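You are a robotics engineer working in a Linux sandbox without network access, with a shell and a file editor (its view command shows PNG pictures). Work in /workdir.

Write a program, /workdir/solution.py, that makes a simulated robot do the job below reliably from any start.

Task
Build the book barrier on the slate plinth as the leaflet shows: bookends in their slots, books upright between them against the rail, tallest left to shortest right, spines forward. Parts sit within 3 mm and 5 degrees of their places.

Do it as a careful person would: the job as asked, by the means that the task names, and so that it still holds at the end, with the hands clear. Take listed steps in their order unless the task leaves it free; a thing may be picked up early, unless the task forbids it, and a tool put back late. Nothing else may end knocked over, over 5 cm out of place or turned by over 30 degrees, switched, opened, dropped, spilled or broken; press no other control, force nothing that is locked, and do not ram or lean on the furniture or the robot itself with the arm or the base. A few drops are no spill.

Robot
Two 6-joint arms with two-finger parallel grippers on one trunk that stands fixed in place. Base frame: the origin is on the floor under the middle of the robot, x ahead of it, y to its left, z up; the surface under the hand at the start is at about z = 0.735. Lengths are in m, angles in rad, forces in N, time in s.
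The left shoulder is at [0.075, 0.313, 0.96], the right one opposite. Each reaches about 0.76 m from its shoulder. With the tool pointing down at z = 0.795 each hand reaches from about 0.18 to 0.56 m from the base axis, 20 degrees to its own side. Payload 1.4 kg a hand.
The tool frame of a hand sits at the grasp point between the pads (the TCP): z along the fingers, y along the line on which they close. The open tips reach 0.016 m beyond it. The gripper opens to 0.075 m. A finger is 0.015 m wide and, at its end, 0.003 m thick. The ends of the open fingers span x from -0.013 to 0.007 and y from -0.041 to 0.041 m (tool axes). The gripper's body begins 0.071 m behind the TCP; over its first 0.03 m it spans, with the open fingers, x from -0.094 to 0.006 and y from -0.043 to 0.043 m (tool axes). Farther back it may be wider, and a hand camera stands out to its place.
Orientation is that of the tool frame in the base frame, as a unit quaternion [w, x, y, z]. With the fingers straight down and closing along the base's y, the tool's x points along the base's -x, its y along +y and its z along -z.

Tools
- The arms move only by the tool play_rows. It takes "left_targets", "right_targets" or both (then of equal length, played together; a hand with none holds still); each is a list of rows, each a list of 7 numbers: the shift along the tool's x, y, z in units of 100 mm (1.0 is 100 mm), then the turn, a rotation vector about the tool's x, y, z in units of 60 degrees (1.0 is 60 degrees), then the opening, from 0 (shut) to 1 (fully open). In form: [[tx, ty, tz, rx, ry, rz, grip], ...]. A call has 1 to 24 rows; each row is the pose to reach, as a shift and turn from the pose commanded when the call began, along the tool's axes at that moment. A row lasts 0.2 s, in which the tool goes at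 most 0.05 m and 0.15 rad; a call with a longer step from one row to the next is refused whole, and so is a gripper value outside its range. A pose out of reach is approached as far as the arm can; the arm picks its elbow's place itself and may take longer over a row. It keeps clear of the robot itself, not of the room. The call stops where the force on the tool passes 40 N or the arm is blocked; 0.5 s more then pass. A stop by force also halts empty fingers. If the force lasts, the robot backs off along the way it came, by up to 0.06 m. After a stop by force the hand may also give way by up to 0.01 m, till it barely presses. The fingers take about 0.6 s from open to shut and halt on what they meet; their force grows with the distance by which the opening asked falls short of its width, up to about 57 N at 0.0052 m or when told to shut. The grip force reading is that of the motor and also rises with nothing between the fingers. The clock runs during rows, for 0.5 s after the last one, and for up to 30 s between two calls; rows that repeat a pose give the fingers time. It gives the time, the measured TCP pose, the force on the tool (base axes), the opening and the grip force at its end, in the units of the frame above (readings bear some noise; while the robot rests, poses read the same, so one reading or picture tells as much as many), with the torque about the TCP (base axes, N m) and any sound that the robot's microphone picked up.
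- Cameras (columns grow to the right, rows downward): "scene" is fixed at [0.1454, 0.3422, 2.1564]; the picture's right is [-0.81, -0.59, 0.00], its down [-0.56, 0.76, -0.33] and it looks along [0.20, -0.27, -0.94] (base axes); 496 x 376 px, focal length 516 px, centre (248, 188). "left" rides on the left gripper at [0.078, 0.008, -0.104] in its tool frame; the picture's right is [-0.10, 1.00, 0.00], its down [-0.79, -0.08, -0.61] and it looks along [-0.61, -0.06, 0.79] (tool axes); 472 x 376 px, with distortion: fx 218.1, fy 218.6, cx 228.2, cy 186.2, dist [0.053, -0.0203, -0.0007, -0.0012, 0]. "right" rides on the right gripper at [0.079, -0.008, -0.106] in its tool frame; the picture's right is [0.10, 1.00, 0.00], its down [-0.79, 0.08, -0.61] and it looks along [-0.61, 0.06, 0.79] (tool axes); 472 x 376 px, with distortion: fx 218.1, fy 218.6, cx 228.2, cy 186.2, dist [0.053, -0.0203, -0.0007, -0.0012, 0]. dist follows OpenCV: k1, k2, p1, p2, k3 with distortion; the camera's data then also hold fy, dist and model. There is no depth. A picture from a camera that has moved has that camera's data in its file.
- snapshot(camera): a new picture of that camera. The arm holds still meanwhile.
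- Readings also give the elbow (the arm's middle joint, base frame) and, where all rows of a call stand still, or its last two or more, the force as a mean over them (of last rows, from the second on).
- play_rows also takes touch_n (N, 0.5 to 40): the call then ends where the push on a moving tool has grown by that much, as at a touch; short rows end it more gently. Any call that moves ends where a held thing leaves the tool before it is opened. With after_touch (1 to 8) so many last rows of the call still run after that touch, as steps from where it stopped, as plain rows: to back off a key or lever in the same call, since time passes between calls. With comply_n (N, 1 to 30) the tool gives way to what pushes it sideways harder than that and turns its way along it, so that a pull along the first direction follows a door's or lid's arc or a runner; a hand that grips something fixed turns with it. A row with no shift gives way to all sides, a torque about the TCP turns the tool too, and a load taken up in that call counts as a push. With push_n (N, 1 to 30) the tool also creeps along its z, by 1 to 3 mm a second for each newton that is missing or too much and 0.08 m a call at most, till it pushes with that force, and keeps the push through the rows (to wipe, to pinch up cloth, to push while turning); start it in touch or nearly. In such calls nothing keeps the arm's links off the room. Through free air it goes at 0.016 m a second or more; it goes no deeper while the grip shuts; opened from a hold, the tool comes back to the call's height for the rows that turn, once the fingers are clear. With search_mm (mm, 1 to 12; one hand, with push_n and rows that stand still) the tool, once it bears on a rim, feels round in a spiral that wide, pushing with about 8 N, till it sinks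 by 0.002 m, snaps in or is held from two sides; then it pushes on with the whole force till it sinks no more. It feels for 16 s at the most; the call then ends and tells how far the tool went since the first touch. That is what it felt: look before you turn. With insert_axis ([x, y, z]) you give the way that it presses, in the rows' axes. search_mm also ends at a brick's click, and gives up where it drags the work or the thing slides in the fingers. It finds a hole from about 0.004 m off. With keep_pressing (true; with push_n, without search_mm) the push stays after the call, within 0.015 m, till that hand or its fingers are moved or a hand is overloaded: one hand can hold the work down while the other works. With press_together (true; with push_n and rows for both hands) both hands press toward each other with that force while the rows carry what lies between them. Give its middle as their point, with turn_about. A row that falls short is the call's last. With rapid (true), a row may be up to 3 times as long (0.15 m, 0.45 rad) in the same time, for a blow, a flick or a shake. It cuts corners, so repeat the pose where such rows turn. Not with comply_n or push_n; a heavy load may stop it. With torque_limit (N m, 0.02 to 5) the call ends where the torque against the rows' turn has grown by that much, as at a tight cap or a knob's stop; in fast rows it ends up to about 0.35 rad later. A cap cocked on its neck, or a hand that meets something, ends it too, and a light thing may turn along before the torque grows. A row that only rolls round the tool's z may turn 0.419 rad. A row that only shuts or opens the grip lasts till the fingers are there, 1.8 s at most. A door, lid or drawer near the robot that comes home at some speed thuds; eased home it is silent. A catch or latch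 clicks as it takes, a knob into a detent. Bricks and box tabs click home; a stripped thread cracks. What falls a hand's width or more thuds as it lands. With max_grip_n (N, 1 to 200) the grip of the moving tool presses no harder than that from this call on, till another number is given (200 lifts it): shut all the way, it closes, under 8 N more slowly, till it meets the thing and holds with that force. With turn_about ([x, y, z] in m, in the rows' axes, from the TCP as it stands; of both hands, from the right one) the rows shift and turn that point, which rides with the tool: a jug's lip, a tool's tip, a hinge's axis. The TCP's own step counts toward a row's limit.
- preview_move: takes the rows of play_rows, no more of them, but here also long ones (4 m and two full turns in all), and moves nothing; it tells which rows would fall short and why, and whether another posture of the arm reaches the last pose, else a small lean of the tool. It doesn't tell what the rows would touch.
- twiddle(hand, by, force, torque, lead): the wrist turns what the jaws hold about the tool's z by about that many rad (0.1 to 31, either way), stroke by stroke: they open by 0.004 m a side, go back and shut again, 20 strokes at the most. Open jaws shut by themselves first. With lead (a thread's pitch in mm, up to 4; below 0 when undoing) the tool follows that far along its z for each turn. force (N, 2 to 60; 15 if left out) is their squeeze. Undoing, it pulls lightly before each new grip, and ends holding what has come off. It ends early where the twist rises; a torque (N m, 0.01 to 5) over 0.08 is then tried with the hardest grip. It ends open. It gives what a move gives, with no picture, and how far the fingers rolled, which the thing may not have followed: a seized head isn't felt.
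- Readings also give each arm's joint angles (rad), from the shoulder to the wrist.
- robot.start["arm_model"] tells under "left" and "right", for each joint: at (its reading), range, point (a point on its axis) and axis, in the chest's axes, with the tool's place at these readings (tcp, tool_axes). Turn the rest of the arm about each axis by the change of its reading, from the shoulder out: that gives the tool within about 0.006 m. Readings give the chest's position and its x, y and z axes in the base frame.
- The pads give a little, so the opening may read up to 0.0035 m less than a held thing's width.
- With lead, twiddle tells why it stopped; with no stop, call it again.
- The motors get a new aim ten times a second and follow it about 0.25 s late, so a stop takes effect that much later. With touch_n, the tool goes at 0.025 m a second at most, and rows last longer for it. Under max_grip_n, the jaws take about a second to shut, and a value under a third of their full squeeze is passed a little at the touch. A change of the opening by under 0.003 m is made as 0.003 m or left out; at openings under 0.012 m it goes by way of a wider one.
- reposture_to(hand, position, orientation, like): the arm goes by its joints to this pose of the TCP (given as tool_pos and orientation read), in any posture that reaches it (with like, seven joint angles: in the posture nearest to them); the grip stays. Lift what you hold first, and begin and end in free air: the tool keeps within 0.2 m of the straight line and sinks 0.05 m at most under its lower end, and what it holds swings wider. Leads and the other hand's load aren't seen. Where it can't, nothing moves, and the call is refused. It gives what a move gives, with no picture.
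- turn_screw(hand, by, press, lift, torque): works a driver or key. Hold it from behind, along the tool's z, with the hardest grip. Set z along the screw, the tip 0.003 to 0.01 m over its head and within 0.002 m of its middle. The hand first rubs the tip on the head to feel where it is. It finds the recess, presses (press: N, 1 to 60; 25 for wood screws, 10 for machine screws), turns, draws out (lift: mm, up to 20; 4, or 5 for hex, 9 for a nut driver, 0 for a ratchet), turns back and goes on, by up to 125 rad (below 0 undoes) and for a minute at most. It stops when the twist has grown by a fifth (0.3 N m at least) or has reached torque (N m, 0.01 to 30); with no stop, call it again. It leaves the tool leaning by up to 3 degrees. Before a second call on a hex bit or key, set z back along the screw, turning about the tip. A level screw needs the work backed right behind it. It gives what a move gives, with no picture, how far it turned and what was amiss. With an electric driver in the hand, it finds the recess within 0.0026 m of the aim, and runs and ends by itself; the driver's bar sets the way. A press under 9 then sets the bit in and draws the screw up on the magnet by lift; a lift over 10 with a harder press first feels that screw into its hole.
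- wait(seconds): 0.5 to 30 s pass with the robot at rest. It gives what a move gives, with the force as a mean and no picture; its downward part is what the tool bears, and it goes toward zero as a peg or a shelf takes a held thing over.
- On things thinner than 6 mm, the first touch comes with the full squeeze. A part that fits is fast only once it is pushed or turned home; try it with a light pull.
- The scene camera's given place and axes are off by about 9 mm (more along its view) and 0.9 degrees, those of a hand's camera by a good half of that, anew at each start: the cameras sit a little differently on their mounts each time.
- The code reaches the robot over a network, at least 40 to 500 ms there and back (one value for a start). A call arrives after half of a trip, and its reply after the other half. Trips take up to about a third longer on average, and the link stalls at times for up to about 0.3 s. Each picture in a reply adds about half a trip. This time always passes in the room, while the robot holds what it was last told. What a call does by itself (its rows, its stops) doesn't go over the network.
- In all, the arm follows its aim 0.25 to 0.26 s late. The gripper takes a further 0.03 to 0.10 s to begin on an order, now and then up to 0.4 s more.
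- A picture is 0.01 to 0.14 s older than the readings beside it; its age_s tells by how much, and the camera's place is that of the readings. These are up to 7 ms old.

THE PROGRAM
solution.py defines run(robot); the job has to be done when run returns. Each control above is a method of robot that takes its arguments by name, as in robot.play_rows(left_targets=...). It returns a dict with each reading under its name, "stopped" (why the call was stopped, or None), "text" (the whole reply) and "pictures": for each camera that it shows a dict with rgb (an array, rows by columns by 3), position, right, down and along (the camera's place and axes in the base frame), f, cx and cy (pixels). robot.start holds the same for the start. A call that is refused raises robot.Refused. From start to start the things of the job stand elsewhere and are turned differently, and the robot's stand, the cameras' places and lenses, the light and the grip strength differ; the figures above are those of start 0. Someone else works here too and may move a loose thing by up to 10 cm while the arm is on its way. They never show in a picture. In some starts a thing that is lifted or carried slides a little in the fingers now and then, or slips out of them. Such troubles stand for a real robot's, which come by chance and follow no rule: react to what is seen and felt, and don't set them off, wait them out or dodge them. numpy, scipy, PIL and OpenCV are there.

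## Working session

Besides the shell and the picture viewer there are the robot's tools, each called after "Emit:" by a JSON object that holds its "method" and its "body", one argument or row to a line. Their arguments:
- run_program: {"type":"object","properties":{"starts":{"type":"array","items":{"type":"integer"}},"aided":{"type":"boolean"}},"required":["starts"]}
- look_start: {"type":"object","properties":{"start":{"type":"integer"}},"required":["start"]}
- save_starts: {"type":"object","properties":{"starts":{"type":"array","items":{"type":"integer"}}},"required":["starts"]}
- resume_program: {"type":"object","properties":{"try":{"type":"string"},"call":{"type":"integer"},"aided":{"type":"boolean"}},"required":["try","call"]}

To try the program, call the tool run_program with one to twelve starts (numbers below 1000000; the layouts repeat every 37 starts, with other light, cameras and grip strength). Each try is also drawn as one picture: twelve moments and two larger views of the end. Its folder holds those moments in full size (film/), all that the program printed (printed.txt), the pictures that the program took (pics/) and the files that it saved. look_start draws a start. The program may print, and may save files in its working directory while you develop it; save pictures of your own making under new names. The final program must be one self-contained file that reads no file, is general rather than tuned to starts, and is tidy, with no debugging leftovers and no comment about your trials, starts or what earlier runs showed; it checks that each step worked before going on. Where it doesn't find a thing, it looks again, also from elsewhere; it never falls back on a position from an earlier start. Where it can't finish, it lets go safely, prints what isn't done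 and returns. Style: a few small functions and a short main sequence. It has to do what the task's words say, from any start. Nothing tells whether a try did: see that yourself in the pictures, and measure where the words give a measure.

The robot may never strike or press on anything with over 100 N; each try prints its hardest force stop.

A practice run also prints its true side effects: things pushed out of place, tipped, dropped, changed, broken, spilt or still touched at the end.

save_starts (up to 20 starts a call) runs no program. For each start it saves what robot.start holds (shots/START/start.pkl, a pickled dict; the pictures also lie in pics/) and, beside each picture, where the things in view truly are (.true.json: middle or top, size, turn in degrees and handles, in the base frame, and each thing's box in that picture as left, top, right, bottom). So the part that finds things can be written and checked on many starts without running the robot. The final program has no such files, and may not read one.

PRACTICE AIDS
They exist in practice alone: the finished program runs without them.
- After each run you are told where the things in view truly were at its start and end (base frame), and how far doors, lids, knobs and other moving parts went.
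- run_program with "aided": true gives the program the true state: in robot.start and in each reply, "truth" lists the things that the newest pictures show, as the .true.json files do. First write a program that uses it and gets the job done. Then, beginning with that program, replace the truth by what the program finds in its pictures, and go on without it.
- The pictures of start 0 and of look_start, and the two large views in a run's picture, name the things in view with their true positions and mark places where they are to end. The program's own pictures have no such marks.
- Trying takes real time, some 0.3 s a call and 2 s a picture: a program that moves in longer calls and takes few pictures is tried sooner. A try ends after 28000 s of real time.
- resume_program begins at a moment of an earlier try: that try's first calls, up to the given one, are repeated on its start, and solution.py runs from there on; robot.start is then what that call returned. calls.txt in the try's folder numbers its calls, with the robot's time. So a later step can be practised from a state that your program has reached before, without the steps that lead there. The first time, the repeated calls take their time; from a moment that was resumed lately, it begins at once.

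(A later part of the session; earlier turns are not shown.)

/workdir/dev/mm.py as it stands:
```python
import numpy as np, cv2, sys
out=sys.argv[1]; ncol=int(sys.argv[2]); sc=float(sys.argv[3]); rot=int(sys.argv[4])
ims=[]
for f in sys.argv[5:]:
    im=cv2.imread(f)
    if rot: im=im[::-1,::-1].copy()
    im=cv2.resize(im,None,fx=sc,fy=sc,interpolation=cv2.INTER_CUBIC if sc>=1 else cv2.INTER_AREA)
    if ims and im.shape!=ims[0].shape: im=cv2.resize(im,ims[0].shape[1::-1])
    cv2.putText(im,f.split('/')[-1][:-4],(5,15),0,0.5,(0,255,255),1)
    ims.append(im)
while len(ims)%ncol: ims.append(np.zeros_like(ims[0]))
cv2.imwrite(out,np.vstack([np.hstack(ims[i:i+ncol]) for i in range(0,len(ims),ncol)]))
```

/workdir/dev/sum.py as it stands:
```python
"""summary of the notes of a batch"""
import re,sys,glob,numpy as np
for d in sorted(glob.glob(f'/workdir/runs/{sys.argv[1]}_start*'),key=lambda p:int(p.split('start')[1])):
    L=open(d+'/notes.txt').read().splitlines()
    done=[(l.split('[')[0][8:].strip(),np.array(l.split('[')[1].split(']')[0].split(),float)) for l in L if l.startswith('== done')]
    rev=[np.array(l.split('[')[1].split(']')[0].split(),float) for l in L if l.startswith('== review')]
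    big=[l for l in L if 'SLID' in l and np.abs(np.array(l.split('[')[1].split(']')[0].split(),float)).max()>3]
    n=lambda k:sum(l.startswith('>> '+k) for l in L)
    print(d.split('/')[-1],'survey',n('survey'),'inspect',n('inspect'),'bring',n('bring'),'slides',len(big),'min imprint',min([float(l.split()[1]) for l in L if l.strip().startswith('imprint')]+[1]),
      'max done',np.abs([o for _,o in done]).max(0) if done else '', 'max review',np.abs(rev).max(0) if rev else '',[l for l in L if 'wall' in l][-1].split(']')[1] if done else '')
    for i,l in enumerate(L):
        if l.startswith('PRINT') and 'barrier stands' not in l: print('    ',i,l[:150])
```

Emit:
{"method": "run_program", "body": {
  "starts": [16,4,11,29,19,12,15,17,18,20,21,69],
  "aided": true
}}

```text
start 16: the program ran to its end; ended at 1451 s after 1013 calls; force stops 0; side effects: none; picture: runs/025_start16/film.png
truly, at the start (base frame, m): granite bookend middle [0.65, 0.284, 0.826], turned -90.0 degrees; granite bookend middle [0.65, -0.256, 0.826], turned -90.0 degrees; black pocket book middle [0.487, -0.249, 0.837], turned -90.0 degrees; white pocket book middle [0.487, 0.338, 0.833], turned -90.0 degrees; green pocket book middle [0.487, -0.371, 0.829], turned -90.0 degrees; yellow pocket book middle [0.487, 0.216, 0.825], turned -90.0 degrees; blue pocket book middle [0.475, 0.399, 0.821], turned -90.0 degrees; pink pocket book middle [0.475, -0.31, 0.817], turned -90.0 degrees; brown pocket book middle [0.475, 0.277, 0.813], turned -90.0 degrees; orange pocket book middle [0.475, -0.188, 0.809], turned -90.0 degrees; brown shipping box back bottom flap middle [0.411, -0.291, 0.612], turned to 0.0 degrees (shut 90.0, open 0.0)
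truly, at the end (base frame, m): granite bookend middle [0.475, 0.134, 0.837], turned -90.0 degrees; granite bookend middle [0.475, -0.105, 0.837], turned -90.0 degrees; black pocket book middle [0.478, 0.106, 0.861], turned -90.0 degrees; white pocket book middle [0.478, 0.078, 0.857], turned -90.0 degrees; green pocket book middle [0.478, 0.05, 0.853], turned -90.0 degrees; yellow pocket book middle [0.478, 0.024, 0.849], turned -90.0 degrees; blue pocket book middle [0.478, -0.002, 0.845], turned -90.0 degrees; pink pocket book middle [0.478, -0.029, 0.841], turned -90.0 degrees; brown pocket book middle [0.478, -0.055, 0.837], turned -90.0 degrees; orange pocket book middle [0.478, -0.083, 0.833], turned -90.0 degrees
truly, parts that move: brown shipping box back bottom flap turns from 90 (shut) to 0 (open) degrees: 0 at the start, 0 to 0 on the way, 0 at the end; brown shipping box left bottom flap turns from 90 (shut) to 0 (open) degrees: 0 at the start, 0 to 0 on the way, 0 at the end; brown shipping box front bottom flap turns from 90 (shut) to 0 (open) degrees: 0 at the start, 0 to 0 on the way, 0 at the end
Starting over with the yellow: the yellow is not where it was.
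Starting over with the blue: cannot find the blue.
Starting over with the blue: cannot find the blue.
Starting over with the blue: cannot find the blue.
Starting over with the blue: cannot find the blue.
Starting over with the blue: cannot find the blue.
Starting over with the blue: cannot find the blue.
Stopped: the blue could not be placed.
Not seen in place: blue.

start 4: the program ran to its end; ended at 1711 s after 1065 calls; force stops 0; side effects: none; picture: runs/025_start4/film.png
truly, at the start (base frame, m): granite bookend middle [0.6, 0.334, 0.826], turned -90.0 degrees; granite bookend middle [0.6, -0.206, 0.826], turned -90.0 degrees; black pocket book middle [0.437, -0.199, 0.837], turned -90.0 degrees; white pocket book middle [0.437, 0.388, 0.833], turned -90.0 degrees; green pocket book middle [0.437, -0.321, 0.829], turned -90.0 degrees; yellow pocket book middle [0.437, 0.266, 0.825], turned -90.0 degrees; blue pocket book middle [0.425, 0.449, 0.821], turned -90.0 degrees; pink pocket book middle [0.425, -0.26, 0.817], turned -90.0 degrees; brown pocket book middle [0.425, 0.327, 0.813], turned -90.0 degrees; orange pocket book middle [0.425, -0.138, 0.809], turned -90.0 degrees; slate plinth middle [0.43, 0.064, 0.77], turned -90.0 degrees; green project board middle [0.505, 0.064, 0.745], turned -90.0 degrees; old mobile phone middle [0.376, 0.209, 0.619], turned 0.0 degrees; small brown board middle [0.458, 0.299, 0.604], turned 0.0 degrees; brown shipping box back bottom flap middle [0.361, -0.241, 0.612], turned to 0.0 degrees (shut 90.0, open 0.0)
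truly, at the end (base frame, m): granite bookend middle [0.425, 0.183, 0.837], turned -90.0 degrees; granite bookend middle [0.425, -0.055, 0.837], turned -91.0 degrees; black pocket book middle [0.428, 0.158, 0.861], turned -90.0 degrees; white pocket book middle [0.428, 0.13, 0.857], turned -90.0 degrees; green pocket book middle [0.429, 0.101, 0.853], turned -90.0 degrees; yellow pocket book middle [0.429, 0.075, 0.849], turned -90.0 degrees; blue pocket book middle [0.428, 0.049, 0.845], turned -90.0 degrees; pink pocket book middle [0.428, 0.022, 0.841], turned -90.0 degrees; brown pocket book middle [0.429, -0.005, 0.837], turned -90.0 degrees; orange pocket book middle [0.429, -0.033, 0.833], turned -90.0 degrees; slate plinth middle [0.431, 0.064, 0.77], turned -90.0 degrees; brown shipping box back bottom flap middle [0.361, -0.241, 0.612], turned to 0.0 degrees (shut 90.0, open 0.0); old mobile phone middle [0.376, 0.209, 0.619], turned 0.0 degrees
truly, parts that move: brown shipping box back bottom flap turns from 90 (shut) to 0 (open) degrees: 0 at the start, 0 to 0 on the way, 0 at the end; brown shipping box left bottom flap turns from 90 (shut) to 0 (open) degrees: 0 at the start, 0 to 0 on the way, 0 at the end
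Starting over with the orange: the orange book is not seen at the rail.
Starting over with the orange: the orange book is not seen at the rail.
Starting over with the brown: cannot find the brown.
Starting over with the brown: the brown is not where it was.
Starting over with the brown: cannot find the brown.
Starting over with the brown: cannot find the brown.
Starting over with the brown: the brown is not where it was.
Starting over with the brown: the brown is not where it was.
Stopped: the brown could not be placed.
Not seen in place: brown, orange.

start 11: the program ran to its end; ended at 669 s after 471 calls; force stops 0; side effects: none; picture: runs/025_start11/film.png
truly, at the start (base frame, m): granite bookend middle [0.6, 0.334, 0.826], turned -90.0 degrees; granite bookend middle [0.6, -0.206, 0.826], turned -90.0 degrees; black pocket book middle [0.437, -0.199, 0.837], turned -90.0 degrees; white pocket book middle [0.437, 0.388, 0.833], turned -90.0 degrees; green pocket book middle [0.437, -0.321, 0.829], turned -90.0 degrees; yellow pocket book middle [0.437, 0.266, 0.825], turned -90.0 degrees; blue pocket book middle [0.425, 0.449, 0.821], turned -90.0 degrees; pink pocket book middle [0.425, -0.26, 0.817], turned -90.0 degrees; brown pocket book middle [0.425, 0.327, 0.813], turned -90.0 degrees; orange pocket book middle [0.425, -0.138, 0.809], turned -90.0 degrees; slate plinth middle [0.43, 0.064, 0.77], turned -90.0 degrees; green project board middle [0.505, 0.064, 0.745], turned -90.0 degrees; old mobile phone middle [0.376, 0.209, 0.619], turned 0.0 degrees; small brown board middle [0.458, 0.299, 0.604], turned 0.0 degrees
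truly, at the end (base frame, m): granite bookend middle [0.425, 0.183, 0.837], turned -90.0 degrees; granite bookend middle [0.425, -0.056, 0.837], turned -90.0 degrees; black pocket book middle [0.428, 0.157, 0.861], turned -90.0 degrees; white pocket book middle [0.428, 0.128, 0.857], turned -90.0 degrees; green pocket book middle [0.428, 0.101, 0.853], turned -90.0 degrees; yellow pocket book middle [0.428, 0.074, 0.849], turned -90.0 degrees; blue pocket book middle [0.428, 0.047, 0.845], turned -90.0 degrees; pink pocket book middle [0.428, 0.021, 0.841], turned -90.0 degrees; brown pocket book middle [0.428, -0.005, 0.837], turned -90.0 degrees; orange pocket book middle [0.428, -0.033, 0.833], turned -90.0 degrees; slate plinth middle [0.43, 0.064, 0.77], turned -90.0 degrees; old mobile phone middle [0.376, 0.209, 0.619], turned 0.0 degrees
Starting over with the black: the black book is not seen at the rail.
The barrier stands; all parts are in place.

start 29: the program ran to its end; ended at 678 s after 467 calls; force stops 0; side effects: none; picture: runs/025_start29/film.png
truly, at the start (base frame, m): granite bookend middle [0.6, 0.284, 0.826], turned -90.0 degrees; granite bookend middle [0.6, -0.256, 0.826], turned -90.0 degrees; black pocket book middle [0.437, -0.249, 0.837], turned -90.0 degrees; white pocket book middle [0.437, 0.338, 0.833], turned -90.0 degrees; green pocket book middle [0.437, -0.371, 0.829], turned -90.0 degrees; yellow pocket book middle [0.437, 0.216, 0.825], turned -90.0 degrees; blue pocket book middle [0.425, 0.399, 0.821], turned -90.0 degrees; pink pocket book middle [0.425, -0.31, 0.817], turned -90.0 degrees; brown pocket book middle [0.425, 0.277, 0.813], turned -90.0 degrees; orange pocket book middle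 [0.425, -0.188, 0.809], turned -90.0 degrees
truly, at the end (base frame, m): granite bookend middle [0.425, 0.133, 0.837], turned -90.0 degrees; granite bookend middle [0.425, -0.105, 0.837], turned -90.0 degrees; black pocket book middle [0.428, 0.107, 0.861], turned -90.0 degrees; white pocket book middle [0.428, 0.079, 0.857], turned -90.0 degrees; green pocket book middle [0.428, 0.051, 0.853], turned -90.0 degrees; yellow pocket book middle [0.428, 0.025, 0.849], turned -90.0 degrees; blue pocket book middle [0.428, -0.002, 0.845], turned -90.0 degrees; pink pocket book middle [0.428, -0.029, 0.841], turned -90.0 degrees; brown pocket book middle [0.428, -0.056, 0.837], turned -90.0 degrees; orange pocket book middle [0.428, -0.083, 0.833], turned -90.0 degrees
truly, parts that move: brown shipping box front bottom flap turns from 90 (shut) to 0 (open) degrees: 0 at the start, 0 to 0 on the way, 0 at the end
Starting over with the black: the black book is not seen at the rail.
The barrier stands; all parts are in place.

start 19: the program ran to its end; ended at 830 s after 650 calls; force stops 0; side effects: none; picture: runs/025_start19/film.png
truly, at the start (base frame, m): granite bookend middle [0.65, 0.284, 0.826], turned -90.0 degrees; granite bookend middle [0.65, -0.256, 0.826], turned -90.0 degrees; black pocket book middle [0.487, -0.249, 0.837], turned -90.0 degrees; white pocket book middle [0.487, 0.338, 0.833], turned -90.0 degrees; green pocket book middle [0.487, -0.371, 0.829], turned -90.0 degrees; yellow pocket book middle [0.487, 0.216, 0.825], turned -90.0 degrees; blue pocket book middle [0.475, 0.399, 0.821], turned -90.0 degrees; pink pocket book middle [0.475, -0.31, 0.817], turned -90.0 degrees; brown pocket book middle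 [0.475, 0.277, 0.813], turned -90.0 degrees; orange pocket book middle [0.475, -0.188, 0.809], turned -90.0 degrees; brown shipping box back bottom flap middle [0.411, -0.291, 0.612], turned to 0.0 degrees (shut 90.0, open 0.0)
truly, at the end (base frame, m): granite bookend middle [0.475, 0.133, 0.837], turned -90.0 degrees; granite bookend middle [0.475, -0.105, 0.837], turned -90.0 degrees; black pocket book middle [0.478, 0.108, 0.861], turned -90.0 degrees; white pocket book middle [0.479, 0.079, 0.857], turned -90.0 degrees; green pocket book middle [0.479, 0.051, 0.853], turned -90.0 degrees; yellow pocket book middle [0.478, 0.025, 0.849], turned -90.0 degrees; blue pocket book middle [0.479, -0.003, 0.845], turned -90.0 degrees; pink pocket book middle [0.478, -0.029, 0.841], turned -90.0 degrees; brown pocket book middle [0.479, -0.054, 0.837], turned -90.0 degrees; orange pocket book middle [0.479, -0.08, 0.833], turned -90.0 degrees; brown shipping box back bottom flap middle [0.411, -0.291, 0.612], turned to 0.0 degrees (shut 90.0, open 0.0)
truly, parts that move: brown shipping box back bottom flap turns from 90 (shut) to 0 (open) degrees: 0 at the start, 0 to 0 on the way, 0 at the end; brown shipping box left bottom flap turns from 90 (shut) to 0 (open) degrees: 0 at the start, 0 to 0 on the way, 0 at the end; brown shipping box front bottom flap turns from 90 (shut) to 0 (open) degrees: 0 at the start, 0 to 0 on the way, 0 at the end
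Starting over with the right bookend: the right bookend is not seated.
Starting over with the right bookend: the right bookend does not go into its slot.
Starting over with the right bookend: the right bookend does not go into its slot.
Starting over with the right bookend: the right bookend has slipped in the fingers.
The barrier stands; all parts are in place.

start 12: the program ran to its end; ended at 701 s after 531 calls; force stops 0; side effects: none; picture: runs/025_start12/film.png
truly, at the start (base frame, m): granite bookend middle [0.6, 0.334, 0.826], turned -90.0 degrees; granite bookend middle [0.6, -0.206, 0.826], turned -90.0 degrees; black pocket book middle [0.437, -0.199, 0.837], turned -90.0 degrees; white pocket book middle [0.437, 0.388, 0.833], turned -90.0 degrees; green pocket book middle [0.437, -0.321, 0.829], turned -90.0 degrees; yellow pocket book middle [0.437, 0.266, 0.825], turned -90.0 degrees; blue pocket book middle [0.425, 0.449, 0.821], turned -90.0 degrees; pink pocket book middle [0.425, -0.26, 0.817], turned -90.0 degrees; brown pocket book middle [0.425, 0.327, 0.813], turned -90.0 degrees; orange pocket book middle [0.425, -0.138, 0.809], turned -90.0 degrees
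truly, at the end (base frame, m): granite bookend middle [0.425, 0.183, 0.837], turned -90.0 degrees; granite bookend middle [0.611, -0.141, 0.753], turned 21.0 degrees; black pocket book middle [0.428, 0.158, 0.861], turned -90.0 degrees; white pocket book middle [0.428, 0.13, 0.857], turned -90.0 degrees; green pocket book middle [0.428, 0.102, 0.853], turned -90.0 degrees; yellow pocket book middle [0.428, 0.075, 0.849], turned -90.0 degrees; blue pocket book middle [0.421, 0.046, 0.845], turned -90.0 degrees; pink pocket book middle [0.428, 0.02, 0.841], turned -90.0 degrees; brown pocket book middle [0.428, -0.006, 0.837], turned -90.0 degrees; orange pocket book middle [0.428, -0.032, 0.833], turned -90.0 degrees; slate plinth middle [0.43, 0.064, 0.77], turned -90.0 degrees; old mobile phone middle [0.376, 0.209, 0.619], turned 0.0 degrees
truly, parts that move: brown shipping box left bottom flap turns from 90 (shut) to 0 (open) degrees: 0 at the start, 0 to 0 on the way, 0 at the end; brown shipping box front bottom flap turns from 90 (shut) to 0 (open) degrees: 0 at the start, 0 to 0 on the way, 0 at the end
Starting over with the right bookend: stopped in row 5 (right hand): the held thing left the tool; the commanded pose is now the measured one.
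Starting over with the right bookend: the right arm is held back.
Starting over with the right bookend: the right arm is held back.
Starting over with the right bookend: the right arm is held back.
Starting over with the right bookend: the right bookend is not where it was.
Starting over with the right bookend: the right arm is held back.
Stopped: the right bookend could not be placed.
Not seen in place: blue, brown, orange, right bookend.

start 15: the program ran to its end; ended at 837 s after 569 calls; force stops 0; side effects: none; picture: runs/025_start15/film.png
truly, at the start (base frame, m): granite bookend middle [0.6, 0.334, 0.826], turned -90.0 degrees; granite bookend middle [0.6, -0.206, 0.826], turned -90.0 degrees; black pocket book middle [0.437, -0.199, 0.837], turned -90.0 degrees; white pocket book middle [0.437, 0.388, 0.833], turned -90.0 degrees; green pocket book middle [0.437, -0.321, 0.829], turned -90.0 degrees; yellow pocket book middle [0.437, 0.266, 0.825], turned -90.0 degrees; blue pocket book middle [0.425, 0.449, 0.821], turned -90.0 degrees; pink pocket book middle [0.425, -0.26, 0.817], turned -90.0 degrees; brown pocket book middle [0.425, 0.327, 0.813], turned -90.0 degrees; orange pocket book middle [0.425, -0.138, 0.809], turned -90.0 degrees
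truly, at the end (base frame, m): granite bookend middle [0.425, 0.184, 0.837], turned -90.0 degrees; granite bookend middle [0.425, -0.056, 0.837], turned -90.0 degrees; black pocket book middle [0.428, 0.158, 0.861], turned -90.0 degrees; white pocket book middle [0.428, 0.13, 0.857], turned -90.0 degrees; green pocket book middle [0.428, 0.101, 0.853], turned -90.0 degrees; yellow pocket book middle [0.428, 0.074, 0.849], turned -90.0 degrees; blue pocket book middle [0.428, 0.047, 0.845], turned -90.0 degrees; pink pocket book middle [0.428, 0.02, 0.841], turned -90.0 degrees; brown pocket book middle [0.428, -0.005, 0.837], turned -90.0 degrees; orange pocket book middle [0.428, -0.031, 0.833], turned -90.0 degrees; slate plinth middle [0.43, 0.064, 0.77], turned -90.0 degrees
truly, parts that move: brown shipping box left bottom flap turns from 90 (shut) to 0 (open) degrees: 0 at the start, 0 to 0 on the way, 0 at the end; brown shipping box front bottom flap turns from 90 (shut) to 0 (open) degrees: 0 at the start, 0 to 0 on the way, 0 at the end
Starting over with the brown: the brown is not where it was.
Starting over with the brown: the brown is not where it was.
Starting over with the brown: the brown is not where it was.
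The barrier stands; all parts are in place.

start 17: the program ran to its end; ended at 877 s after 524 calls; force stops 0; side effects: none; picture: runs/025_start17/film.png
truly, at the start (base frame, m): granite bookend middle [0.6, 0.334, 0.826], turned -90.0 degrees; granite bookend middle [0.6, -0.206, 0.826], turned -90.0 degrees; black pocket book middle [0.437, -0.199, 0.837], turned -90.0 degrees; white pocket book middle [0.437, 0.388, 0.833], turned -90.0 degrees; green pocket book middle [0.437, -0.321, 0.829], turned -90.0 degrees; yellow pocket book middle [0.437, 0.266, 0.825], turned -90.0 degrees; blue pocket book middle [0.425, 0.449, 0.821], turned -90.0 degrees; pink pocket book middle [0.425, -0.26, 0.817], turned -90.0 degrees; brown pocket book middle [0.425, 0.327, 0.813], turned -90.0 degrees; orange pocket book middle [0.425, -0.138, 0.809], turned -90.0 degrees
truly, at the end (base frame, m): granite bookend middle [0.426, 0.184, 0.837], turned -90.0 degrees; granite bookend middle [0.425, -0.055, 0.837], turned -90.0 degrees; black pocket book middle [0.429, 0.157, 0.861], turned -90.0 degrees; white pocket book middle [0.429, 0.129, 0.857], turned -90.0 degrees; green pocket book middle [0.428, 0.101, 0.853], turned -90.0 degrees; yellow pocket book middle [0.429, 0.075, 0.849], turned -90.0 degrees; blue pocket book middle [0.429, 0.047, 0.845], turned -90.0 degrees; pink pocket book middle [0.429, 0.02, 0.841], turned -90.0 degrees; brown pocket book middle [0.429, -0.006, 0.837], turned -90.0 degrees; orange pocket book middle [0.428, -0.033, 0.833], turned -90.0 degrees; slate plinth middle [0.431, 0.064, 0.77], turned -90.0 degrees
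truly, parts that move: brown shipping box left bottom flap turns from 90 (shut) to 0 (open) degrees: 0 at the start, 0 to 0 on the way, 0 at the end; brown shipping box front bottom flap turns from 90 (shut) to 0 (open) degrees: 0 at the start, 0 to 0 on the way, 0 at the end
Starting over with the brown: the brown is not where it was.
Starting over with the brown: the brown is not where it was.
Starting over with the brown: the brown is not where it was.
Starting over with the brown: the brown is not where it was.
Starting over with the brown: the brown is not where it was.
Starting over with the brown: the brown is not where it was.
Stopped: the brown could not be placed.
Not seen in place: brown.

start 18: the program ran to its end; ended at 710 s after 489 calls; force stops 0; side effects: none; picture: runs/025_start18/film.png
truly, at the start (base frame, m): granite bookend middle [0.6, 0.334, 0.826], turned -90.0 degrees; granite bookend middle [0.6, -0.206, 0.826], turned -90.0 degrees; black pocket book middle [0.437, -0.199, 0.837], turned -90.0 degrees; white pocket book middle [0.437, 0.388, 0.833], turned -90.0 degrees; green pocket book middle [0.437, -0.321, 0.829], turned -90.0 degrees; yellow pocket book middle [0.437, 0.266, 0.825], turned -90.0 degrees; blue pocket book middle [0.425, 0.449, 0.821], turned -90.0 degrees; pink pocket book middle [0.425, -0.26, 0.817], turned -90.0 degrees; brown pocket book middle [0.425, 0.327, 0.813], turned -90.0 degrees; orange pocket book middle [0.425, -0.138, 0.809], turned -90.0 degrees; slate plinth middle [0.43, 0.064, 0.77], turned -90.0 degrees; green project board middle [0.505, 0.064, 0.745], turned -90.0 degrees; small brown board middle [0.458, 0.299, 0.604], turned 0.0 degrees; brown shipping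 box back bottom flap middle [0.361, -0.241, 0.612], turned to 0.0 degrees (shut 90.0, open 0.0)
truly, at the end (base frame, m): granite bookend middle [0.425, 0.184, 0.837], turned -90.0 degrees; granite bookend middle [0.425, -0.056, 0.837], turned -90.0 degrees; black pocket book middle [0.428, 0.157, 0.861], turned -90.0 degrees; white pocket book middle [0.428, 0.129, 0.857], turned -90.0 degrees; green pocket book middle [0.428, 0.101, 0.853], turned -90.0 degrees; yellow pocket book middle [0.428, 0.075, 0.849], turned -90.0 degrees; blue pocket book middle [0.428, 0.046, 0.845], turned -90.0 degrees; pink pocket book middle [0.428, 0.02, 0.841], turned -90.0 degrees; brown pocket book middle [0.428, -0.006, 0.837], turned -90.0 degrees; orange pocket book middle [0.428, -0.033, 0.833], turned -90.0 degrees; slate plinth middle [0.43, 0.064, 0.77], turned -90.0 degrees; brown shipping box back bottom flap middle [0.361, -0.241, 0.612], turned to 0.0 degrees (shut 90.0, open 0.0)
truly, parts that move: brown shipping box back bottom flap turns from 90 (shut) to 0 (open) degrees: 0 at the start, 0 to 0 on the way, 0 at the end; brown shipping box left bottom flap turns from 90 (shut) to 0 (open) degrees: 0 at the start, 0 to 0 on the way, 0 at the end; brown shipping box front bottom flap turns from 90 (shut) to 0 (open) degrees: 0 at the start, 0 to 0 on the way, 0 at the end
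Starting over with the left bookend: the left bookend is not seated.
Starting over with the black: the black has slipped in the fingers.
The barrier stands; all parts are in place.

start 20: the program ran to its end; ended at 624 s after 459 calls; force stops 0; side effects: none; picture: runs/025_start20/film.png
truly, at the start (base frame, m): granite bookend middle [0.6, 0.334, 0.826], turned -90.0 degrees; granite bookend middle [0.6, -0.206, 0.826], turned -90.0 degrees; black pocket book middle [0.437, -0.199, 0.837], turned -90.0 degrees; white pocket book middle [0.437, 0.388, 0.833], turned -90.0 degrees; green pocket book middle [0.437, -0.321, 0.829], turned -90.0 degrees; yellow pocket book middle [0.437, 0.266, 0.825], turned -90.0 degrees; blue pocket book middle [0.425, 0.449, 0.821], turned -90.0 degrees; pink pocket book middle [0.425, -0.26, 0.817], turned -90.0 degrees; brown pocket book middle [0.425, 0.327, 0.813], turned -90.0 degrees; orange pocket book middle [0.425, -0.138, 0.809], turned -90.0 degrees; brown shipping box back bottom flap middle [0.361, -0.241, 0.612], turned to 0.0 degrees (shut 90.0, open 0.0)
truly, at the end (base frame, m): granite bookend middle [0.425, 0.184, 0.837], turned -90.0 degrees; granite bookend middle [0.425, -0.056, 0.837], turned -90.0 degrees; black pocket book middle [0.428, 0.159, 0.861], turned -90.0 degrees; white pocket book middle [0.428, 0.13, 0.857], turned -90.0 degrees; green pocket book middle [0.428, 0.101, 0.853], turned -90.0 degrees; yellow pocket book middle [0.428, 0.073, 0.849], turned -90.0 degrees; blue pocket book middle [0.428, 0.046, 0.845], turned -90.0 degrees; pink pocket book middle [0.428, 0.02, 0.841], turned -90.0 degrees; brown pocket book middle [0.428, -0.005, 0.837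], turned -90.0 degrees; orange pocket book middle [0.428, -0.033, 0.833], turned -90.0 degrees; slate plinth middle [0.43, 0.064, 0.77], turned -90.0 degrees
truly, parts that move: brown shipping box back bottom flap turns from 90 (shut) to 0 (open) degrees: 0 at the start, 0 to 0 on the way, 0 at the end; brown shipping box left bottom flap turns from 90 (shut) to 0 (open) degrees: 0 at the start, 0 to 0 on the way, 0 at the end; brown shipping box front bottom flap turns from 90 (shut) to 0 (open) degrees: 0 at the start, 0 to 0 on the way, 0 at the end
Not seen in place: brown.

start 21: the program ran to its end; ended at 718 s after 463 calls; force stops 0; side effects: none; picture: runs/025_start21/film.png
truly, at the start (base frame, m): granite bookend middle [0.65, 0.284, 0.826], turned -90.0 degrees; granite bookend middle [0.65, -0.256, 0.826], turned -90.0 degrees; black pocket book middle [0.487, -0.249, 0.837], turned -90.0 degrees; white pocket book middle [0.487, 0.338, 0.833], turned -90.0 degrees; green pocket book middle [0.487, -0.371, 0.829], turned -90.0 degrees; yellow pocket book middle [0.487, 0.216, 0.825], turned -90.0 degrees; blue pocket book middle [0.475, 0.399, 0.821], turned -90.0 degrees; pink pocket book middle [0.475, -0.31, 0.817], turned -90.0 degrees; brown pocket book middle [0.475, 0.277, 0.813], turned -90.0 degrees; orange pocket book middle [0.475, -0.188, 0.809], turned -90.0 degrees; brown shipping box back bottom flap middle [0.411, -0.291, 0.612], turned to 0.0 degrees (shut 90.0, open 0.0)
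truly, at the end (base frame, m): granite bookend middle [0.476, 0.133, 0.837], turned -90.0 degrees; granite bookend middle [0.475, -0.106, 0.837], turned -90.0 degrees; black pocket book middle [0.478, 0.107, 0.861], turned -90.0 degrees; white pocket book middle [0.478, 0.078, 0.857], turned -90.0 degrees; green pocket book middle [0.478, 0.05, 0.853], turned -90.0 degrees; yellow pocket book middle [0.478, 0.024, 0.849], turned -90.0 degrees; blue pocket book middle [0.478, -0.003, 0.845], turned -90.0 degrees; pink pocket book middle [0.478, -0.03, 0.841], turned -90.0 degrees; brown pocket book middle [0.478, -0.055, 0.837], turned -90.0 degrees; orange pocket book middle [0.478, -0.083, 0.833], turned -90.0 degrees; brown shipping box back bottom flap middle [0.411, -0.291, 0.612], turned to 0.0 degrees (shut 90.0, open 0.0)
truly, parts that move: brown shipping box back bottom flap turns from 90 (shut) to 0 (open) degrees: 0 at the start, 0 to 0 on the way, 0 at the end; brown shipping box left bottom flap turns from 90 (shut) to 0 (open) degrees: 0 at the start, 0 to 0 on the way, 0 at the end; brown shipping box front bottom flap turns from 90 (shut) to 0 (open) degrees: 0 at the start, 0 to 0 on the way, 0 at the end
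Not seen in place: yellow.

start 69: the program ran to its end; ended at 727 s after 526 calls; force stops 0; side effects: none; picture: runs/025_start69/film.png
truly, at the start (base frame, m): granite bookend middle [0.65, 0.334, 0.826], turned -90.0 degrees; granite bookend middle [0.65, -0.206, 0.826], turned -90.0 degrees; black pocket book middle [0.487, -0.199, 0.837], turned -90.0 degrees; white pocket book middle [0.487, 0.388, 0.833], turned -90.0 degrees; green pocket book middle [0.487, -0.321, 0.829], turned -90.0 degrees; yellow pocket book middle [0.487, 0.266, 0.825], turned -90.0 degrees; blue pocket book middle [0.475, 0.449, 0.821], turned -90.0 degrees; pink pocket book middle [0.475, -0.26, 0.817], turned -90.0 degrees; brown pocket book middle [0.475, 0.327, 0.813], turned -90.0 degrees; orange pocket book middle [0.475, -0.138, 0.809], turned -90.0 degrees; brown shipping box back bottom flap middle [0.411, -0.241, 0.612], turned to 0.0 degrees (shut 90.0, open 0.0)
truly, at the end (base frame, m): granite bookend middle [0.475, 0.184, 0.837], turned -90.0 degrees; granite bookend middle [0.475, -0.055, 0.837], turned -90.0 degrees; black pocket book middle [0.478, 0.157, 0.861], turned -90.0 degrees; white pocket book middle [0.478, 0.129, 0.857], turned -90.0 degrees; green pocket book middle [0.478, 0.101, 0.853], turned -90.0 degrees; yellow pocket book middle [0.478, 0.074, 0.849], turned -90.0 degrees; blue pocket book middle [0.478, 0.048, 0.845], turned -90.0 degrees; pink pocket book middle [0.478, 0.021, 0.841], turned -90.0 degrees; brown pocket book middle [0.478, -0.005, 0.837], turned -90.0 degrees; orange pocket book middle [0.478, -0.033, 0.833], turned -90.0 degrees; slate plinth middle [0.48, 0.064, 0.77], turned -90.0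 degrees
truly, parts that move: brown shipping box back bottom flap turns from 90 (shut) to 0 (open) degrees: 0 at the start, 0 to 0 on the way, 0 at the end; brown shipping box left bottom flap turns from 90 (shut) to 0 (open) degrees: 0 at the start, 0 to 0 on the way, 0 at the end; brown shipping box front bottom flap turns from 90 (shut) to 0 (open) degrees: 0 at the start, 0 to 0 on the way, 0 at the end
Starting over with the blue: the blue is not where it was.
Starting over with the blue: the blue is not where it was.
Starting over with the blue: the blue is not where it was.
Starting over with the blue: the blue is not where it was.
Starting over with the blue: the blue is not where it was.
Starting over with the blue: the blue is not where it was.
Stopped: the blue could not be placed.
Not seen in place: blue.
```

```bash
cd /workdir; python dev/sum.py 025 | grep -v '^     '; grep -n -B32 -A8 -m1 'PRINT' runs/025_start12/notes.txt | cut -c1-200
```

```text
025_start4 survey 22 inspect 46 bring 10 slides 0 min imprint 0.73 max done [5.9 1.8 3.5 0.2 0.9 1.1] max review [6.2 1.7 3.5 0.2 0.8 1.2]  cpu 153 wall 1180
025_start11 survey 1 inspect 14 bring 10 slides 0 min imprint 0.83 max done [1.2 1.3 1.3 0.2 0.8 1.2] max review [1.  1.9 1.6 0.2 0.6 0.5]  cpu 139 wall 1052
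025_start12 survey 3 inspect 19 bring 10 slides 2 min imprint 0.86 max done [5.9 1.3 1.1 0.2 0.1 1.7] max review   cpu 126 wall 916
025_start15 survey 3 inspect 20 bring 12 slides 2 min imprint 0.85 max done [0.9 0.8 0.5 0.4 1.  0.9] max review [0.7 1.9 0.8 0.3 0.9 0.6]  cpu 177 wall 1300
025_start16 survey 24 inspect 39 bring 10 slides 3 min imprint 0.82 max done [5.7 1.  0.4 0.2 0.5 1.6] max review [5.9 1.8 1.2 0.2 0.5 0.8]  cpu 146 wall 1033
025_start17 survey 1 inspect 19 bring 12 slides 0 min imprint 0.82 max done [0.9 0.9 1.5 0.1 1.1 1.6] max review [0.6 1.  1.6 0.2 0.7 0.4]  cpu 145 wall 1221
025_start18 survey 1 inspect 14 bring 11 slides 2 min imprint 0.19 max done [0.6 0.8 3.1 0.3 1.3 2.2] max review [0.7 1.6 3.4 0.2 0.9 1.2]  cpu 144 wall 1159
025_start19 survey 1 inspect 16 bring 22 slides 8 min imprint 0.36 max done [0.9 0.6 2.9 0.5 0.8 1.3] max review [1.  1.9 2.5 0.4 1.2 0.7]  cpu 211 wall 1364
025_start20 survey 1 inspect 13 bring 10 slides 0 min imprint 0.78 max done [0.7 0.6 0.7 0.2 0.1 2.4] max review [0.8 2.2 1.1 0.1 0.5 0.8]  cpu 137 wall 1041
025_start21 survey 1 inspect 13 bring 10 slides 0 min imprint 0.7 max done [0.8 0.6 1.1 0.4 0.4 1.6] max review [1.  1.8 1.1 0.1 0.6 0.7]  cpu 143 wall 1103
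025_start29 survey 1 inspect 13 bring 10 slides 0 min imprint 0.76 max done [0.9 1.2 0.7 0.3 1.  1.6] max review [0.9 1.6 1.1 0.1 0.7 0.7]  cpu 138 wall 1063
025_start69 survey 1 inspect 19 bring 11 slides 7 min imprint 0.79 max done [6.3 0.6 0.7 0.2 0.1 1.9] max review [6.  1.8 1.  0.1 0.5 0.8]  cpu 147 wall 1118
804-      orange: est [  5.1 -95.6  89. ] rot [0.  0.  0.7]  true [ -2. -97.  89.] yaw 0.0 tilt 0  diff [ 7.1  1.4 -0. ]
805-== done orange [ 5.6  1.1 -0.   0.   0.   0.7] cpu 126 wall 916
806-checkpoint orange at call 417
807->> install right bookend
808-#418 r at [ 299.1 -381.2 1028.9] err [-0.9 -1.2 -1.1] [-0.2 -0.3  0.1] F [-0.8  1.2 -1.6] g 0.075
809->> inspect right bookend
810-#419 r at [ 524.2 -207.4  958.9] err [-0.6 -3.  -0.1] [-0.  -0.   0.2] F [-0.8 -0.2 -0.5] g 0.075
811-#420 look right placed=False rigd:99/0.82/0.85
812-      right bookend: est [ 166.  -269.8   82.5] rot [0.  0.  0.7]  true [ 170. -270.   82.] yaw 0.0 tilt 0  diff [-4.   0.2  0.5]
813->> grip_end right bookend
814-#421 r at [ 561.  -203.4  915.1] err [-0.9  1.8  1.1] [-0.2 -0.1 -0.1] F [-1.   0.5 -0.8] g 0.075
815-#422 look right placed=False rigd:85/0.92/0.84
816-      right bookend: est [ 170.3 -271.6   82.5] rot [0.  0.  0.2]  true [ 170. -270.   82.] yaw 0.0 tilt 0  diff [ 0.3 -1.6  0.5]
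817-#423 r at [ 602.3 -204.8  903.3] err [-0.9  1.8  3.3] [-0.1 -0.4  0. ] F [-0.4  0.1 -0.6] g 0.0399
818-#424 r at [ 602.6 -207.2  900.5] err [-0.6 -0.6  0.5] [ 0.1  0.1 -0.1] F [-1.   0.   0.8] g 0.0399
819->> pick_up right bookend
820-#425 r at [ 603.2 -206.9  900.9]  F [-1.5  0.4 -0.1] g 0.0177
821-#426 look right placed=False rigd:98/0.90/0.87?
822-      right bookend: est [ 169.9 -272.    83.5] rot [ 0.2 -0.2  0.1]  true [ 170. -270.   82.] yaw 0.0 tilt 0  diff [-0.1 -2.   1.5]
823-#427 r at [ 604.  -206.8  913.8] err [ 0.6  0.2 -3.7] [-0.   0.3  0.1] F [-1.6  0.3 -5.7] g 0.0177
824-      imprint 0.97 
825-#428 look right placed=False rigd:98/0.87/0.89?
826-      right bookend: est [ 169.9 -271.9   96. ] rot [0.1 0.  0.3]  true [ 170. -271.   93.] yaw 0.0 tilt 1  diff [-0.1 -0.9  3. ]
827->> insert right bookend
828->> bring right bookend
829-#429 r at [ 605.9 -207.4  924.3] err [ 1.8 -0.5 -2.4] [-0.3 -0.   0. ] F [ 1.   0.3 -5.6] g 0.0177
830-      imprint 0.96 
831-#430 look right placed=False rigd:97/0.90/0.87?
832-      right bookend: est [ 171.4 -272.8  106.5] rot [-0.1 -0.   0.3]  true [ 171. -271.  103.] yaw 0.0 tilt 1  diff [ 0.4 -1.8  3.5]
833-#431 r at [ 525.6 -162.7 1064.5] err [ 57.5 -14.  -13. ] [ 0.6 -7.5 -0.4] F [ 0.3 -0.2 -0.3] g 0.0 stopped in row 5 (right hand): the held thing left the tool; the commanded pose is now the measur
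834-!! bring stopped in row 5 (right hand): the held thing left the tool; the commanded pose is now the measured one
835-!! insert stopped in row 5 (right hand): the held thing left the tool; the commanded pose is now the measured one
836:PRINT Starting over with the right bookend: stopped in row 5 (right hand): the held thing left the tool; the commanded pose is now the measured one.
837->> put_back right bookend
838->> let_go right bookend
839-#432 r at [ 525.9 -163.  1064.2] err [ 0.3 -0.3 -0.3] [ 0. -0. -0.] F [ 0.1  0.4 -0.4] g 0.0
840-#433 r at [ 526.  -163.2 1064.2]  F [ 0.  -0.1 -0.2] g 0.0339
841-#434 r at [ 298.7 -381.4 1032.3] err [-1.3 -1.4  2.3] [-0.1 -0.   0. ] F [ 0.2  0.  -0.4] g 0.0747
842->> inspect right bookend
843-#435 r at [ 458.8 -153.2  957.5] err [-3.6 -2.5 -1.5] [-0.2  0.2 -0. ] F [ 0.1 -0.3 -0.4] g 0.0747
844-#436 look right placed=True bron:20/0.73/0.46 orae:65/0.80/0.45 rigd:98/0.22/0.51?
```

```bash
cd /workdir; awk '/>> install blue/,/== done blue/' runs/025_start12/notes.txt | awk '/>> set_down/,0' | cut -c1-230 | tail -32; for s in 4 16 69 11 29; do echo == $s; grep -E '== done|PRINT' runs/025_start$s/notes.txt | head -12| sed 's/cpu.*//; s/  */ /g; s/== done//' | tr '\n' ' '; echo; done
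```

```text
>> let_go blue
#261 l at [334.5  46.8 876.7] err [-0.8 -0.7 -0. ] [ 0.  -0.  -0.1] F [ 0.2 -0.8  0.3] g 0.0267
#262 l at [334.4  46.9 876.6]  F [-0.7  0.2  0.5] g 0.0426
#263 l at [302.1  47.2 878.9] err [ 1.2  0.2 -1.1] [-0.  -0.  -0.2] F [ 0.6 -0.3  0. ] g 0.0426
#264 look left placed=True plih:155/0.53/0.49 blak:105/0.83/0.34 whie:82/0.66/0.39 gren:63/0.85/0.55 yelw:81/0.88/0.16 blue:107/0.84/0.23 bron:35/0.89/0.65 orae:138/0.68/0.57 lefd:25/0.87/0.61 rigd:34/0.77/0.42
      off blue [-30.8   0.2  -0.    0.    0.   -0.6]
      blue: est [-31.3 -16.9 101. ] rot [ 0.   0.  -0.6]  true [-33. -17. 101.] yaw 0.0 tilt 0  diff [ 1.7  0.1 -0. ]
>> push_home blue
#265 l at [303.7  48.9 878.6]  F [1.1 0.  0.9] g 0.0117
#266 l at [307.3  47.  878.3] err [ 0.5 -1.   2.3] [-0.3 -0.4 -0.2] F [ 0.2 -0.4 -0.2] g 0.0117
#267 l at [306.4  48.7 874.5] err [-0.5  0.6 -1.5] [0.1 0.2 0. ] F [-1.4  2.2  0. ] g 0.0117
#268 l at [321.3  47.4 877.4] err [-0.4 -0.3  1.4] [-0.2 -0.5  0.3] F [-0.6  1.1 -0.3] g 0.0117
#269 look left placed=True plih:175/0.57/0.51 blak:128/0.84/0.38 whie:112/0.60/0.42 gren:95/0.85/0.60 yelw:75/0.72/0.29 blue:67/0.84/0.38 bron:27/0.99/0.41 orae:131/0.71/0.62 lefd:23/0.90/0.64 rigd:35/0.79/0.43
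      off blue [-20.2   0.2  -0.    0.    0.    0.1]
      blue: est [-20.7 -16.9 101. ] rot [0.  0.  0.1]  true [-22. -17. 101.] yaw 0.0 tilt 0  diff [ 1.3  0.1 -0. ]
#270 l at [329.7  47.5 877.9] err [ 0.  -0.2  1.9] [-0.3 -0.6  0.2] F [-2.6  0.2  0.4] g 0.0117
#271 look left placed=True plih:192/0.65/0.51 blak:135/0.83/0.36 whie:118/0.59/0.39 gren:100/0.83/0.56 yelw:79/0.73/0.29 blue:67/0.67/0.31 bron:18/0.99/0.27 orae:94/0.63/0.47 lefd:25/0.92/0.71 rigd:37/0.68/0.50
      off blue [-10.1  -0.2  -0.    0.    0.    0.2]
      blue: est [-10.6 -17.3 101. ] rot [0.  0.  0.2]  true [-13. -17. 101.] yaw 0.0 tilt 0  diff [ 2.4 -0.3 -0. ]
#272 l at [337.8  48.1 878.4] err [0.1 0.1 2.4] [-0.3 -0.6  0.2] F [-0.9  0.1  0.6] g 0.0117
#273 look left placed=True plih:191/0.68/0.52 blak:144/0.85/0.35 whie:122/0.59/0.41 gren:108/0.80/0.60 yelw:85/0.71/0.37 blue:67/0.72/0.30 orae:89/0.65/0.48 lefd:24/0.91/0.73 rigd:40/0.71/0.50
      off blue [-1.5 -0.2 -0.   0.   0.   0.2]
      blue: est [ -2.  -17.3 101. ] rot [0.  0.  0.2]  true [ -4. -17. 101.] yaw 0.0 tilt 0  diff [ 2.  -0.3 -0. ]
#274 l at [342.9  49.1 873.8] err [-3.8  0.8 -2.2] [ 0.2  0.8 -0.6] F [-2.7  0.3 -0.3] g 0.0117
#275 look left placed=True plih:195/0.65/0.49 blak:151/0.84/0.29 whie:124/0.59/0.35 gren:104/0.82/0.50 yelw:79/0.79/0.28 blue:62/0.75/0.22 orae:90/0.66/0.47 lefd:25/0.93/0.66 rigd:40/0.78/0.60
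      off blue [ 3.9 -0.3 -0.   0.   0.  -0.1]
      blue: est [  3.4 -17.4 101. ] rot [ 0.   0.  -0.1]  true [  0. -17. 103.] yaw 0.0 tilt 2  diff [ 3.4 -0.4 -2. ]
#276 l at [317.3  46.6 885.5] err [ 1.6 -0.3 -0.5] [-0.4  0.1 -0.3] F [ 0.1 -0.2  0.8] g 0.0117
#277 look left placed=True plih:183/0.62/0.53 blak:128/0.86/0.33 whie:119/0.64/0.37 gren:94/0.84/0.57 yelw:79/0.72/0.40 blue:57/0.52/0.29 bron:27/0.98/0.50 orae:128/0.78/0.59 lefd:24/0.84/0.60 rigd:35/0.74/0.46
      off blue [ 5.8 -0.3 -0.   0.   0.  -0.1]
      blue: est [  5.3 -17.4 101. ] rot [ 0.   0.  -0.1]  true [ -2. -17. 101.] yaw 0.0 tilt 0  diff [ 7.3 -0.4 -0. ]
== done blue [ 5.8 -0.3 -0.   0.   0.  -0.1] cpu 85 wall 608
== 4
 left bookend [-0.1 -0.3 0.6 -0.1 -0.5 -0.1]   black [0.5 0.1 0. 0. 0. 0.3]   white [ 0.6 0.5 0. 0. 0. -0.3]   green [ 0.4 -0.1 0. 0. 0. -0.5]   yellow [ 0.6 0.2 0. 0. 0. -1.1]   blue [ 5.9 0.1 0. 0. 0. -1.1]   pink [ 0.5 0.6 0. 0. 0. -0.4]   brown [ 0.6 -0.4 0. 0. 0. -0.1]  PRINT Starting over with the orange: the orange book is not seen at the rail. PRINT Starting over with the orange: the orange book is not seen at the rail.  orange [ 5.3 -1.2 0. 0. 0. 0.1]   right bookend [ 0.1 0.1 3.5 0.2 0.9 -0.3]  
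== 16
 left bookend [-0.1 -0. 0.4 0. 0.1 0.2]   black [ 0.3 -0.7 0. -0. 0. 1.6]   white [ 0.5 -1. 0. -0. -0. 0.1]   green [-0.8 -0.9 0. -0. 0. 1.3]   yellow [ 0.7 -0.5 0. -0. -0. 0.3]   blue [ 5.7 -0.2 0. -0. -0. -0.1]   pink [ 0.2 -0. 0. -0. -0. 0.4]   brown [ 0.6 -0.2 0. -0. -0. -1.2]   orange [ 0.4 -0.3 0. -0. -0. 0.1]   right bookend [-0. 0.3 -0. -0.2 0.5 -0.3]  PRINT Starting over with the yellow: the yellow is not where it was.  yellow [ 0.3 -0. 0. -0. -0. -0.7]  
== 69
 left bookend [-0.1 -0.3 0.7 0.1 0. 0.1]   black [ 0.8 -0.2 0. 0. 0. 1.9]   white [ 0.8 -0.1 0. 0. 0. 0.5]   green [0.6 0.6 0. 0. 0. 1.5]   yellow [ 1.1 -0.3 0. 0. 0. -0.4]   blue [ 6.3 -0.6 0. 0. 0. -0.6]   pink [ 0.8 -0.3 0. 0. 0. 0.4]   brown [ 0.9 -0.1 0. 0. 0. -0.4]   orange [0.7 0.3 0. 0. 0. 1.6]   right bookend [-0.1 -0. 0.1 0.2 -0.1 0.1]  PRINT Starting over with the blue: the blue is not where it was. PRINT Starting over with the blue: the blue is not where it was. 
== 11
 left bookend [-0. -0.1 1.3 0.2 -0. 0.1]  PRINT Starting over with the black: the black book is not seen at the rail.  black [ 0.4 -1.3 -0. -0. -0. 0.9]   white [ 0.9 -0. -0. -0. -0. 1. ]   green [ 0.4 -0.4 0. -0. -0. 0.8]   yellow [ 1.2 0.2 0. -0. -0. 0.3]   blue [ 0. 0.6 0. -0. -0. 0.5]   pink [ 0.7 0. 0. -0. -0. 0. ]   brown [ 0.4 -0.1 0. -0. -0. -0.7]   orange [ 0.6 0. 0. -0. -0. 1.2]   right bookend [-0.1 -0.1 0.4 0.2 0.8 -0. ]   yellow [ 0.8 1.1 0. -0. -0. 0.1]  
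== 29
 left bookend [-0. -0.1 0.7 0.3 -0.1 0.3]  PRINT Starting over with the black: the black book is not seen at the rail.  black [ 0.4 -1.2 -0. 0. 0. -0.2]   white [ 0.4 -0. -0. 0. 0. 0.2]   green [-0. -0.6 -0. 0. 0. -0. ]   yellow [ 0.5 0.3 -0. 0. 0. -0.5]   blue [ 0.7 0.2 -0. 0. 0. 0.4]   pink [ 0.5 -0.7 -0. 0. 0. -0.9]   brown [ 0.2 0.5 -0. 0. 0. 1.6]   orange [ 0.9 -0.8 -0. 0. 0. -0.2]   right bookend [-0. 0.1 0.4 0.1 1. -0.1]  PRINT The barrier stands; all parts are in place. 
```

```bash
cd /workdir; for s in 11 29; do grep -B7 -m1 'PRINT' runs/025_start$s/notes.txt | cut -c1-200 | grep -v '>>'; done; for s in 17 69 15; do awk '/== review right/,0' runs/025_start$s/notes.txt | grep -A4 '>> inspect' | grep look | head -2 | cut -c1-260; done; python dev/mm.py /tmp/a.jpg 2 0.85 0 $(for s in 17 69; do n=$(awk '/== review right/,0' runs/025_start$s/notes.txt | grep -A4 '>> inspect' | grep look | head -1 | cut -d' ' -f1 | tr -d '#'); echo runs/025_start$s/v$n.jpg; done)
```

```text
      off black [-1.   6.6 -0.  -0.  -0.   0.4]
      black: est [ -1.5 100.8 117. ] rot [-0.  -0.   0.4]  true [ -2.  92. 117.] yaw 0.0 tilt 0  diff [ 0.5  8.8 -0. ]
#95 r at [314.5 167.  882.4] err [-1.8  0.9 -3.6] [0.  0.2 0.3] F [ 0.   1.3 -0.8] g 0.0119
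#96 look right placed=True plih:188/0.68/0.56 blak:53/0.42/0.28? whie:75/0.91/0.66 yelw:129/0.75/0.71 bron:133/0.67/0.59 lefd:22/0.85/0.81 rigd:41/0.84/0.32
      off black [-1.   6.6 -0.  -0.  -0.   0.4]
      black: est [ -1.5 100.8 117. ] rot [-0.  -0.   0.4]  true [ -2.  92. 117.] yaw 0.0 tilt 0  diff [ 0.5  8.8 -0. ]
!! push_home the black book is not seen at the rail
PRINT Starting over with the black: the black book is not seen at the rail.
      off black [-1.1  7.7 -0.   0.   0.   0.6]
      black: est [ -1.6 101.9 117. ] rot [0.  0.  0.6]  true [ -2.  92. 117.] yaw 0.0 tilt 0  diff [ 0.4  9.9 -0. ]
#101 r at [312.4 115.6 883.3] err [-0.6 -0.5 -2.7] [-0.3  0.3  0.2] F [ 0.1 -0.2 -0.3] g 0.0119
#102 look right placed=True plih:188/0.71/0.51 blak:56/0.37/0.15? whie:79/0.90/0.59 yelw:131/0.78/0.63 bron:133/0.62/0.41 lefd:25/0.74/0.73
      off black [-1.1  7.7 -0.   0.   0.   0.6]
      black: est [ -1.6 101.9 117. ] rot [0.  0.  0.6]  true [ -2.  92. 117.] yaw 0.0 tilt 0  diff [ 0.4  9.9 -0. ]
!! push_home the black book is not seen at the rail
PRINT Starting over with the black: the black book is not seen at the rail.
#463 look left placed=True plih:41/0.31/0.85 blak:93/0.74/0.42 whie:94/0.70/0.49 gren:116/0.48/0.57 yelw:108/0.72/0.46 blue:103/0.44/0.43 pink:92/0.72/0.54 bron:81/0.69/0.52 orae:89/0.75/0.56 lefd:22/0.82/0.58 rigd:44/0.80/0.64
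#476 look right placed=True plih:46/0.26/0.25 blak:134/0.75/0.44 whie:118/0.68/0.48 gren:104/0.60/0.61 yelw:93/0.69/0.52 blue:104/0.60/0.47 pink:100/0.57/0.53 bron:94/0.57/0.46 orae:101/0.67/0.50 lefd:9/0.86/0.60 rigd:52/0.76/0.56
#481 look right placed=True plih:16/0.56/0.00 blak:120/0.73/0.37 whie:101/0.71/0.56 gren:97/0.74/0.59 yelw:100/0.60/0.61 blue:100/0.60/0.57 pink:95/0.69/0.72 bron:86/0.59/0.62 orae:87/0.78/0.60 lefd:13/0.87/0.79 rigd:55/0.86/0.75
#489 look right placed=True plih:36/0.33/0.91 blak:111/0.72/0.35 whie:98/0.71/0.48 gren:101/0.71/0.54 yelw:103/0.62/0.57 blue:113/0.61/0.55 pink:108/0.76/0.65 bron:90/0.64/0.59 orae:88/0.79/0.57 lefd:16/0.85/0.73 rigd:54/0.82/0.65
#497 look right placed=True plih:35/0.30/0.59 blak:143/0.78/0.40 whie:125/0.73/0.36 gren:108/0.60/0.67 yelw:94/0.70/0.54 blue:99/0.58/0.51 pink:97/0.61/0.56 bron:95/0.36/0.42? orae:87/0.69/0.45 lefd:9/0.84/0.63 rigd:65/0.77/0.59
#507 look right placed=True plih:33/0.30/0.67 blak:139/0.79/0.40 whie:124/0.73/0.33 gren:106/0.64/0.62 yelw:93/0.68/0.47 blue:104/0.56/0.43 pink:93/0.60/0.49 bron:92/0.39/0.40? orae:91/0.68/0.42 lefd:10/0.82/0.61 rigd:64/0.78/0.50
```

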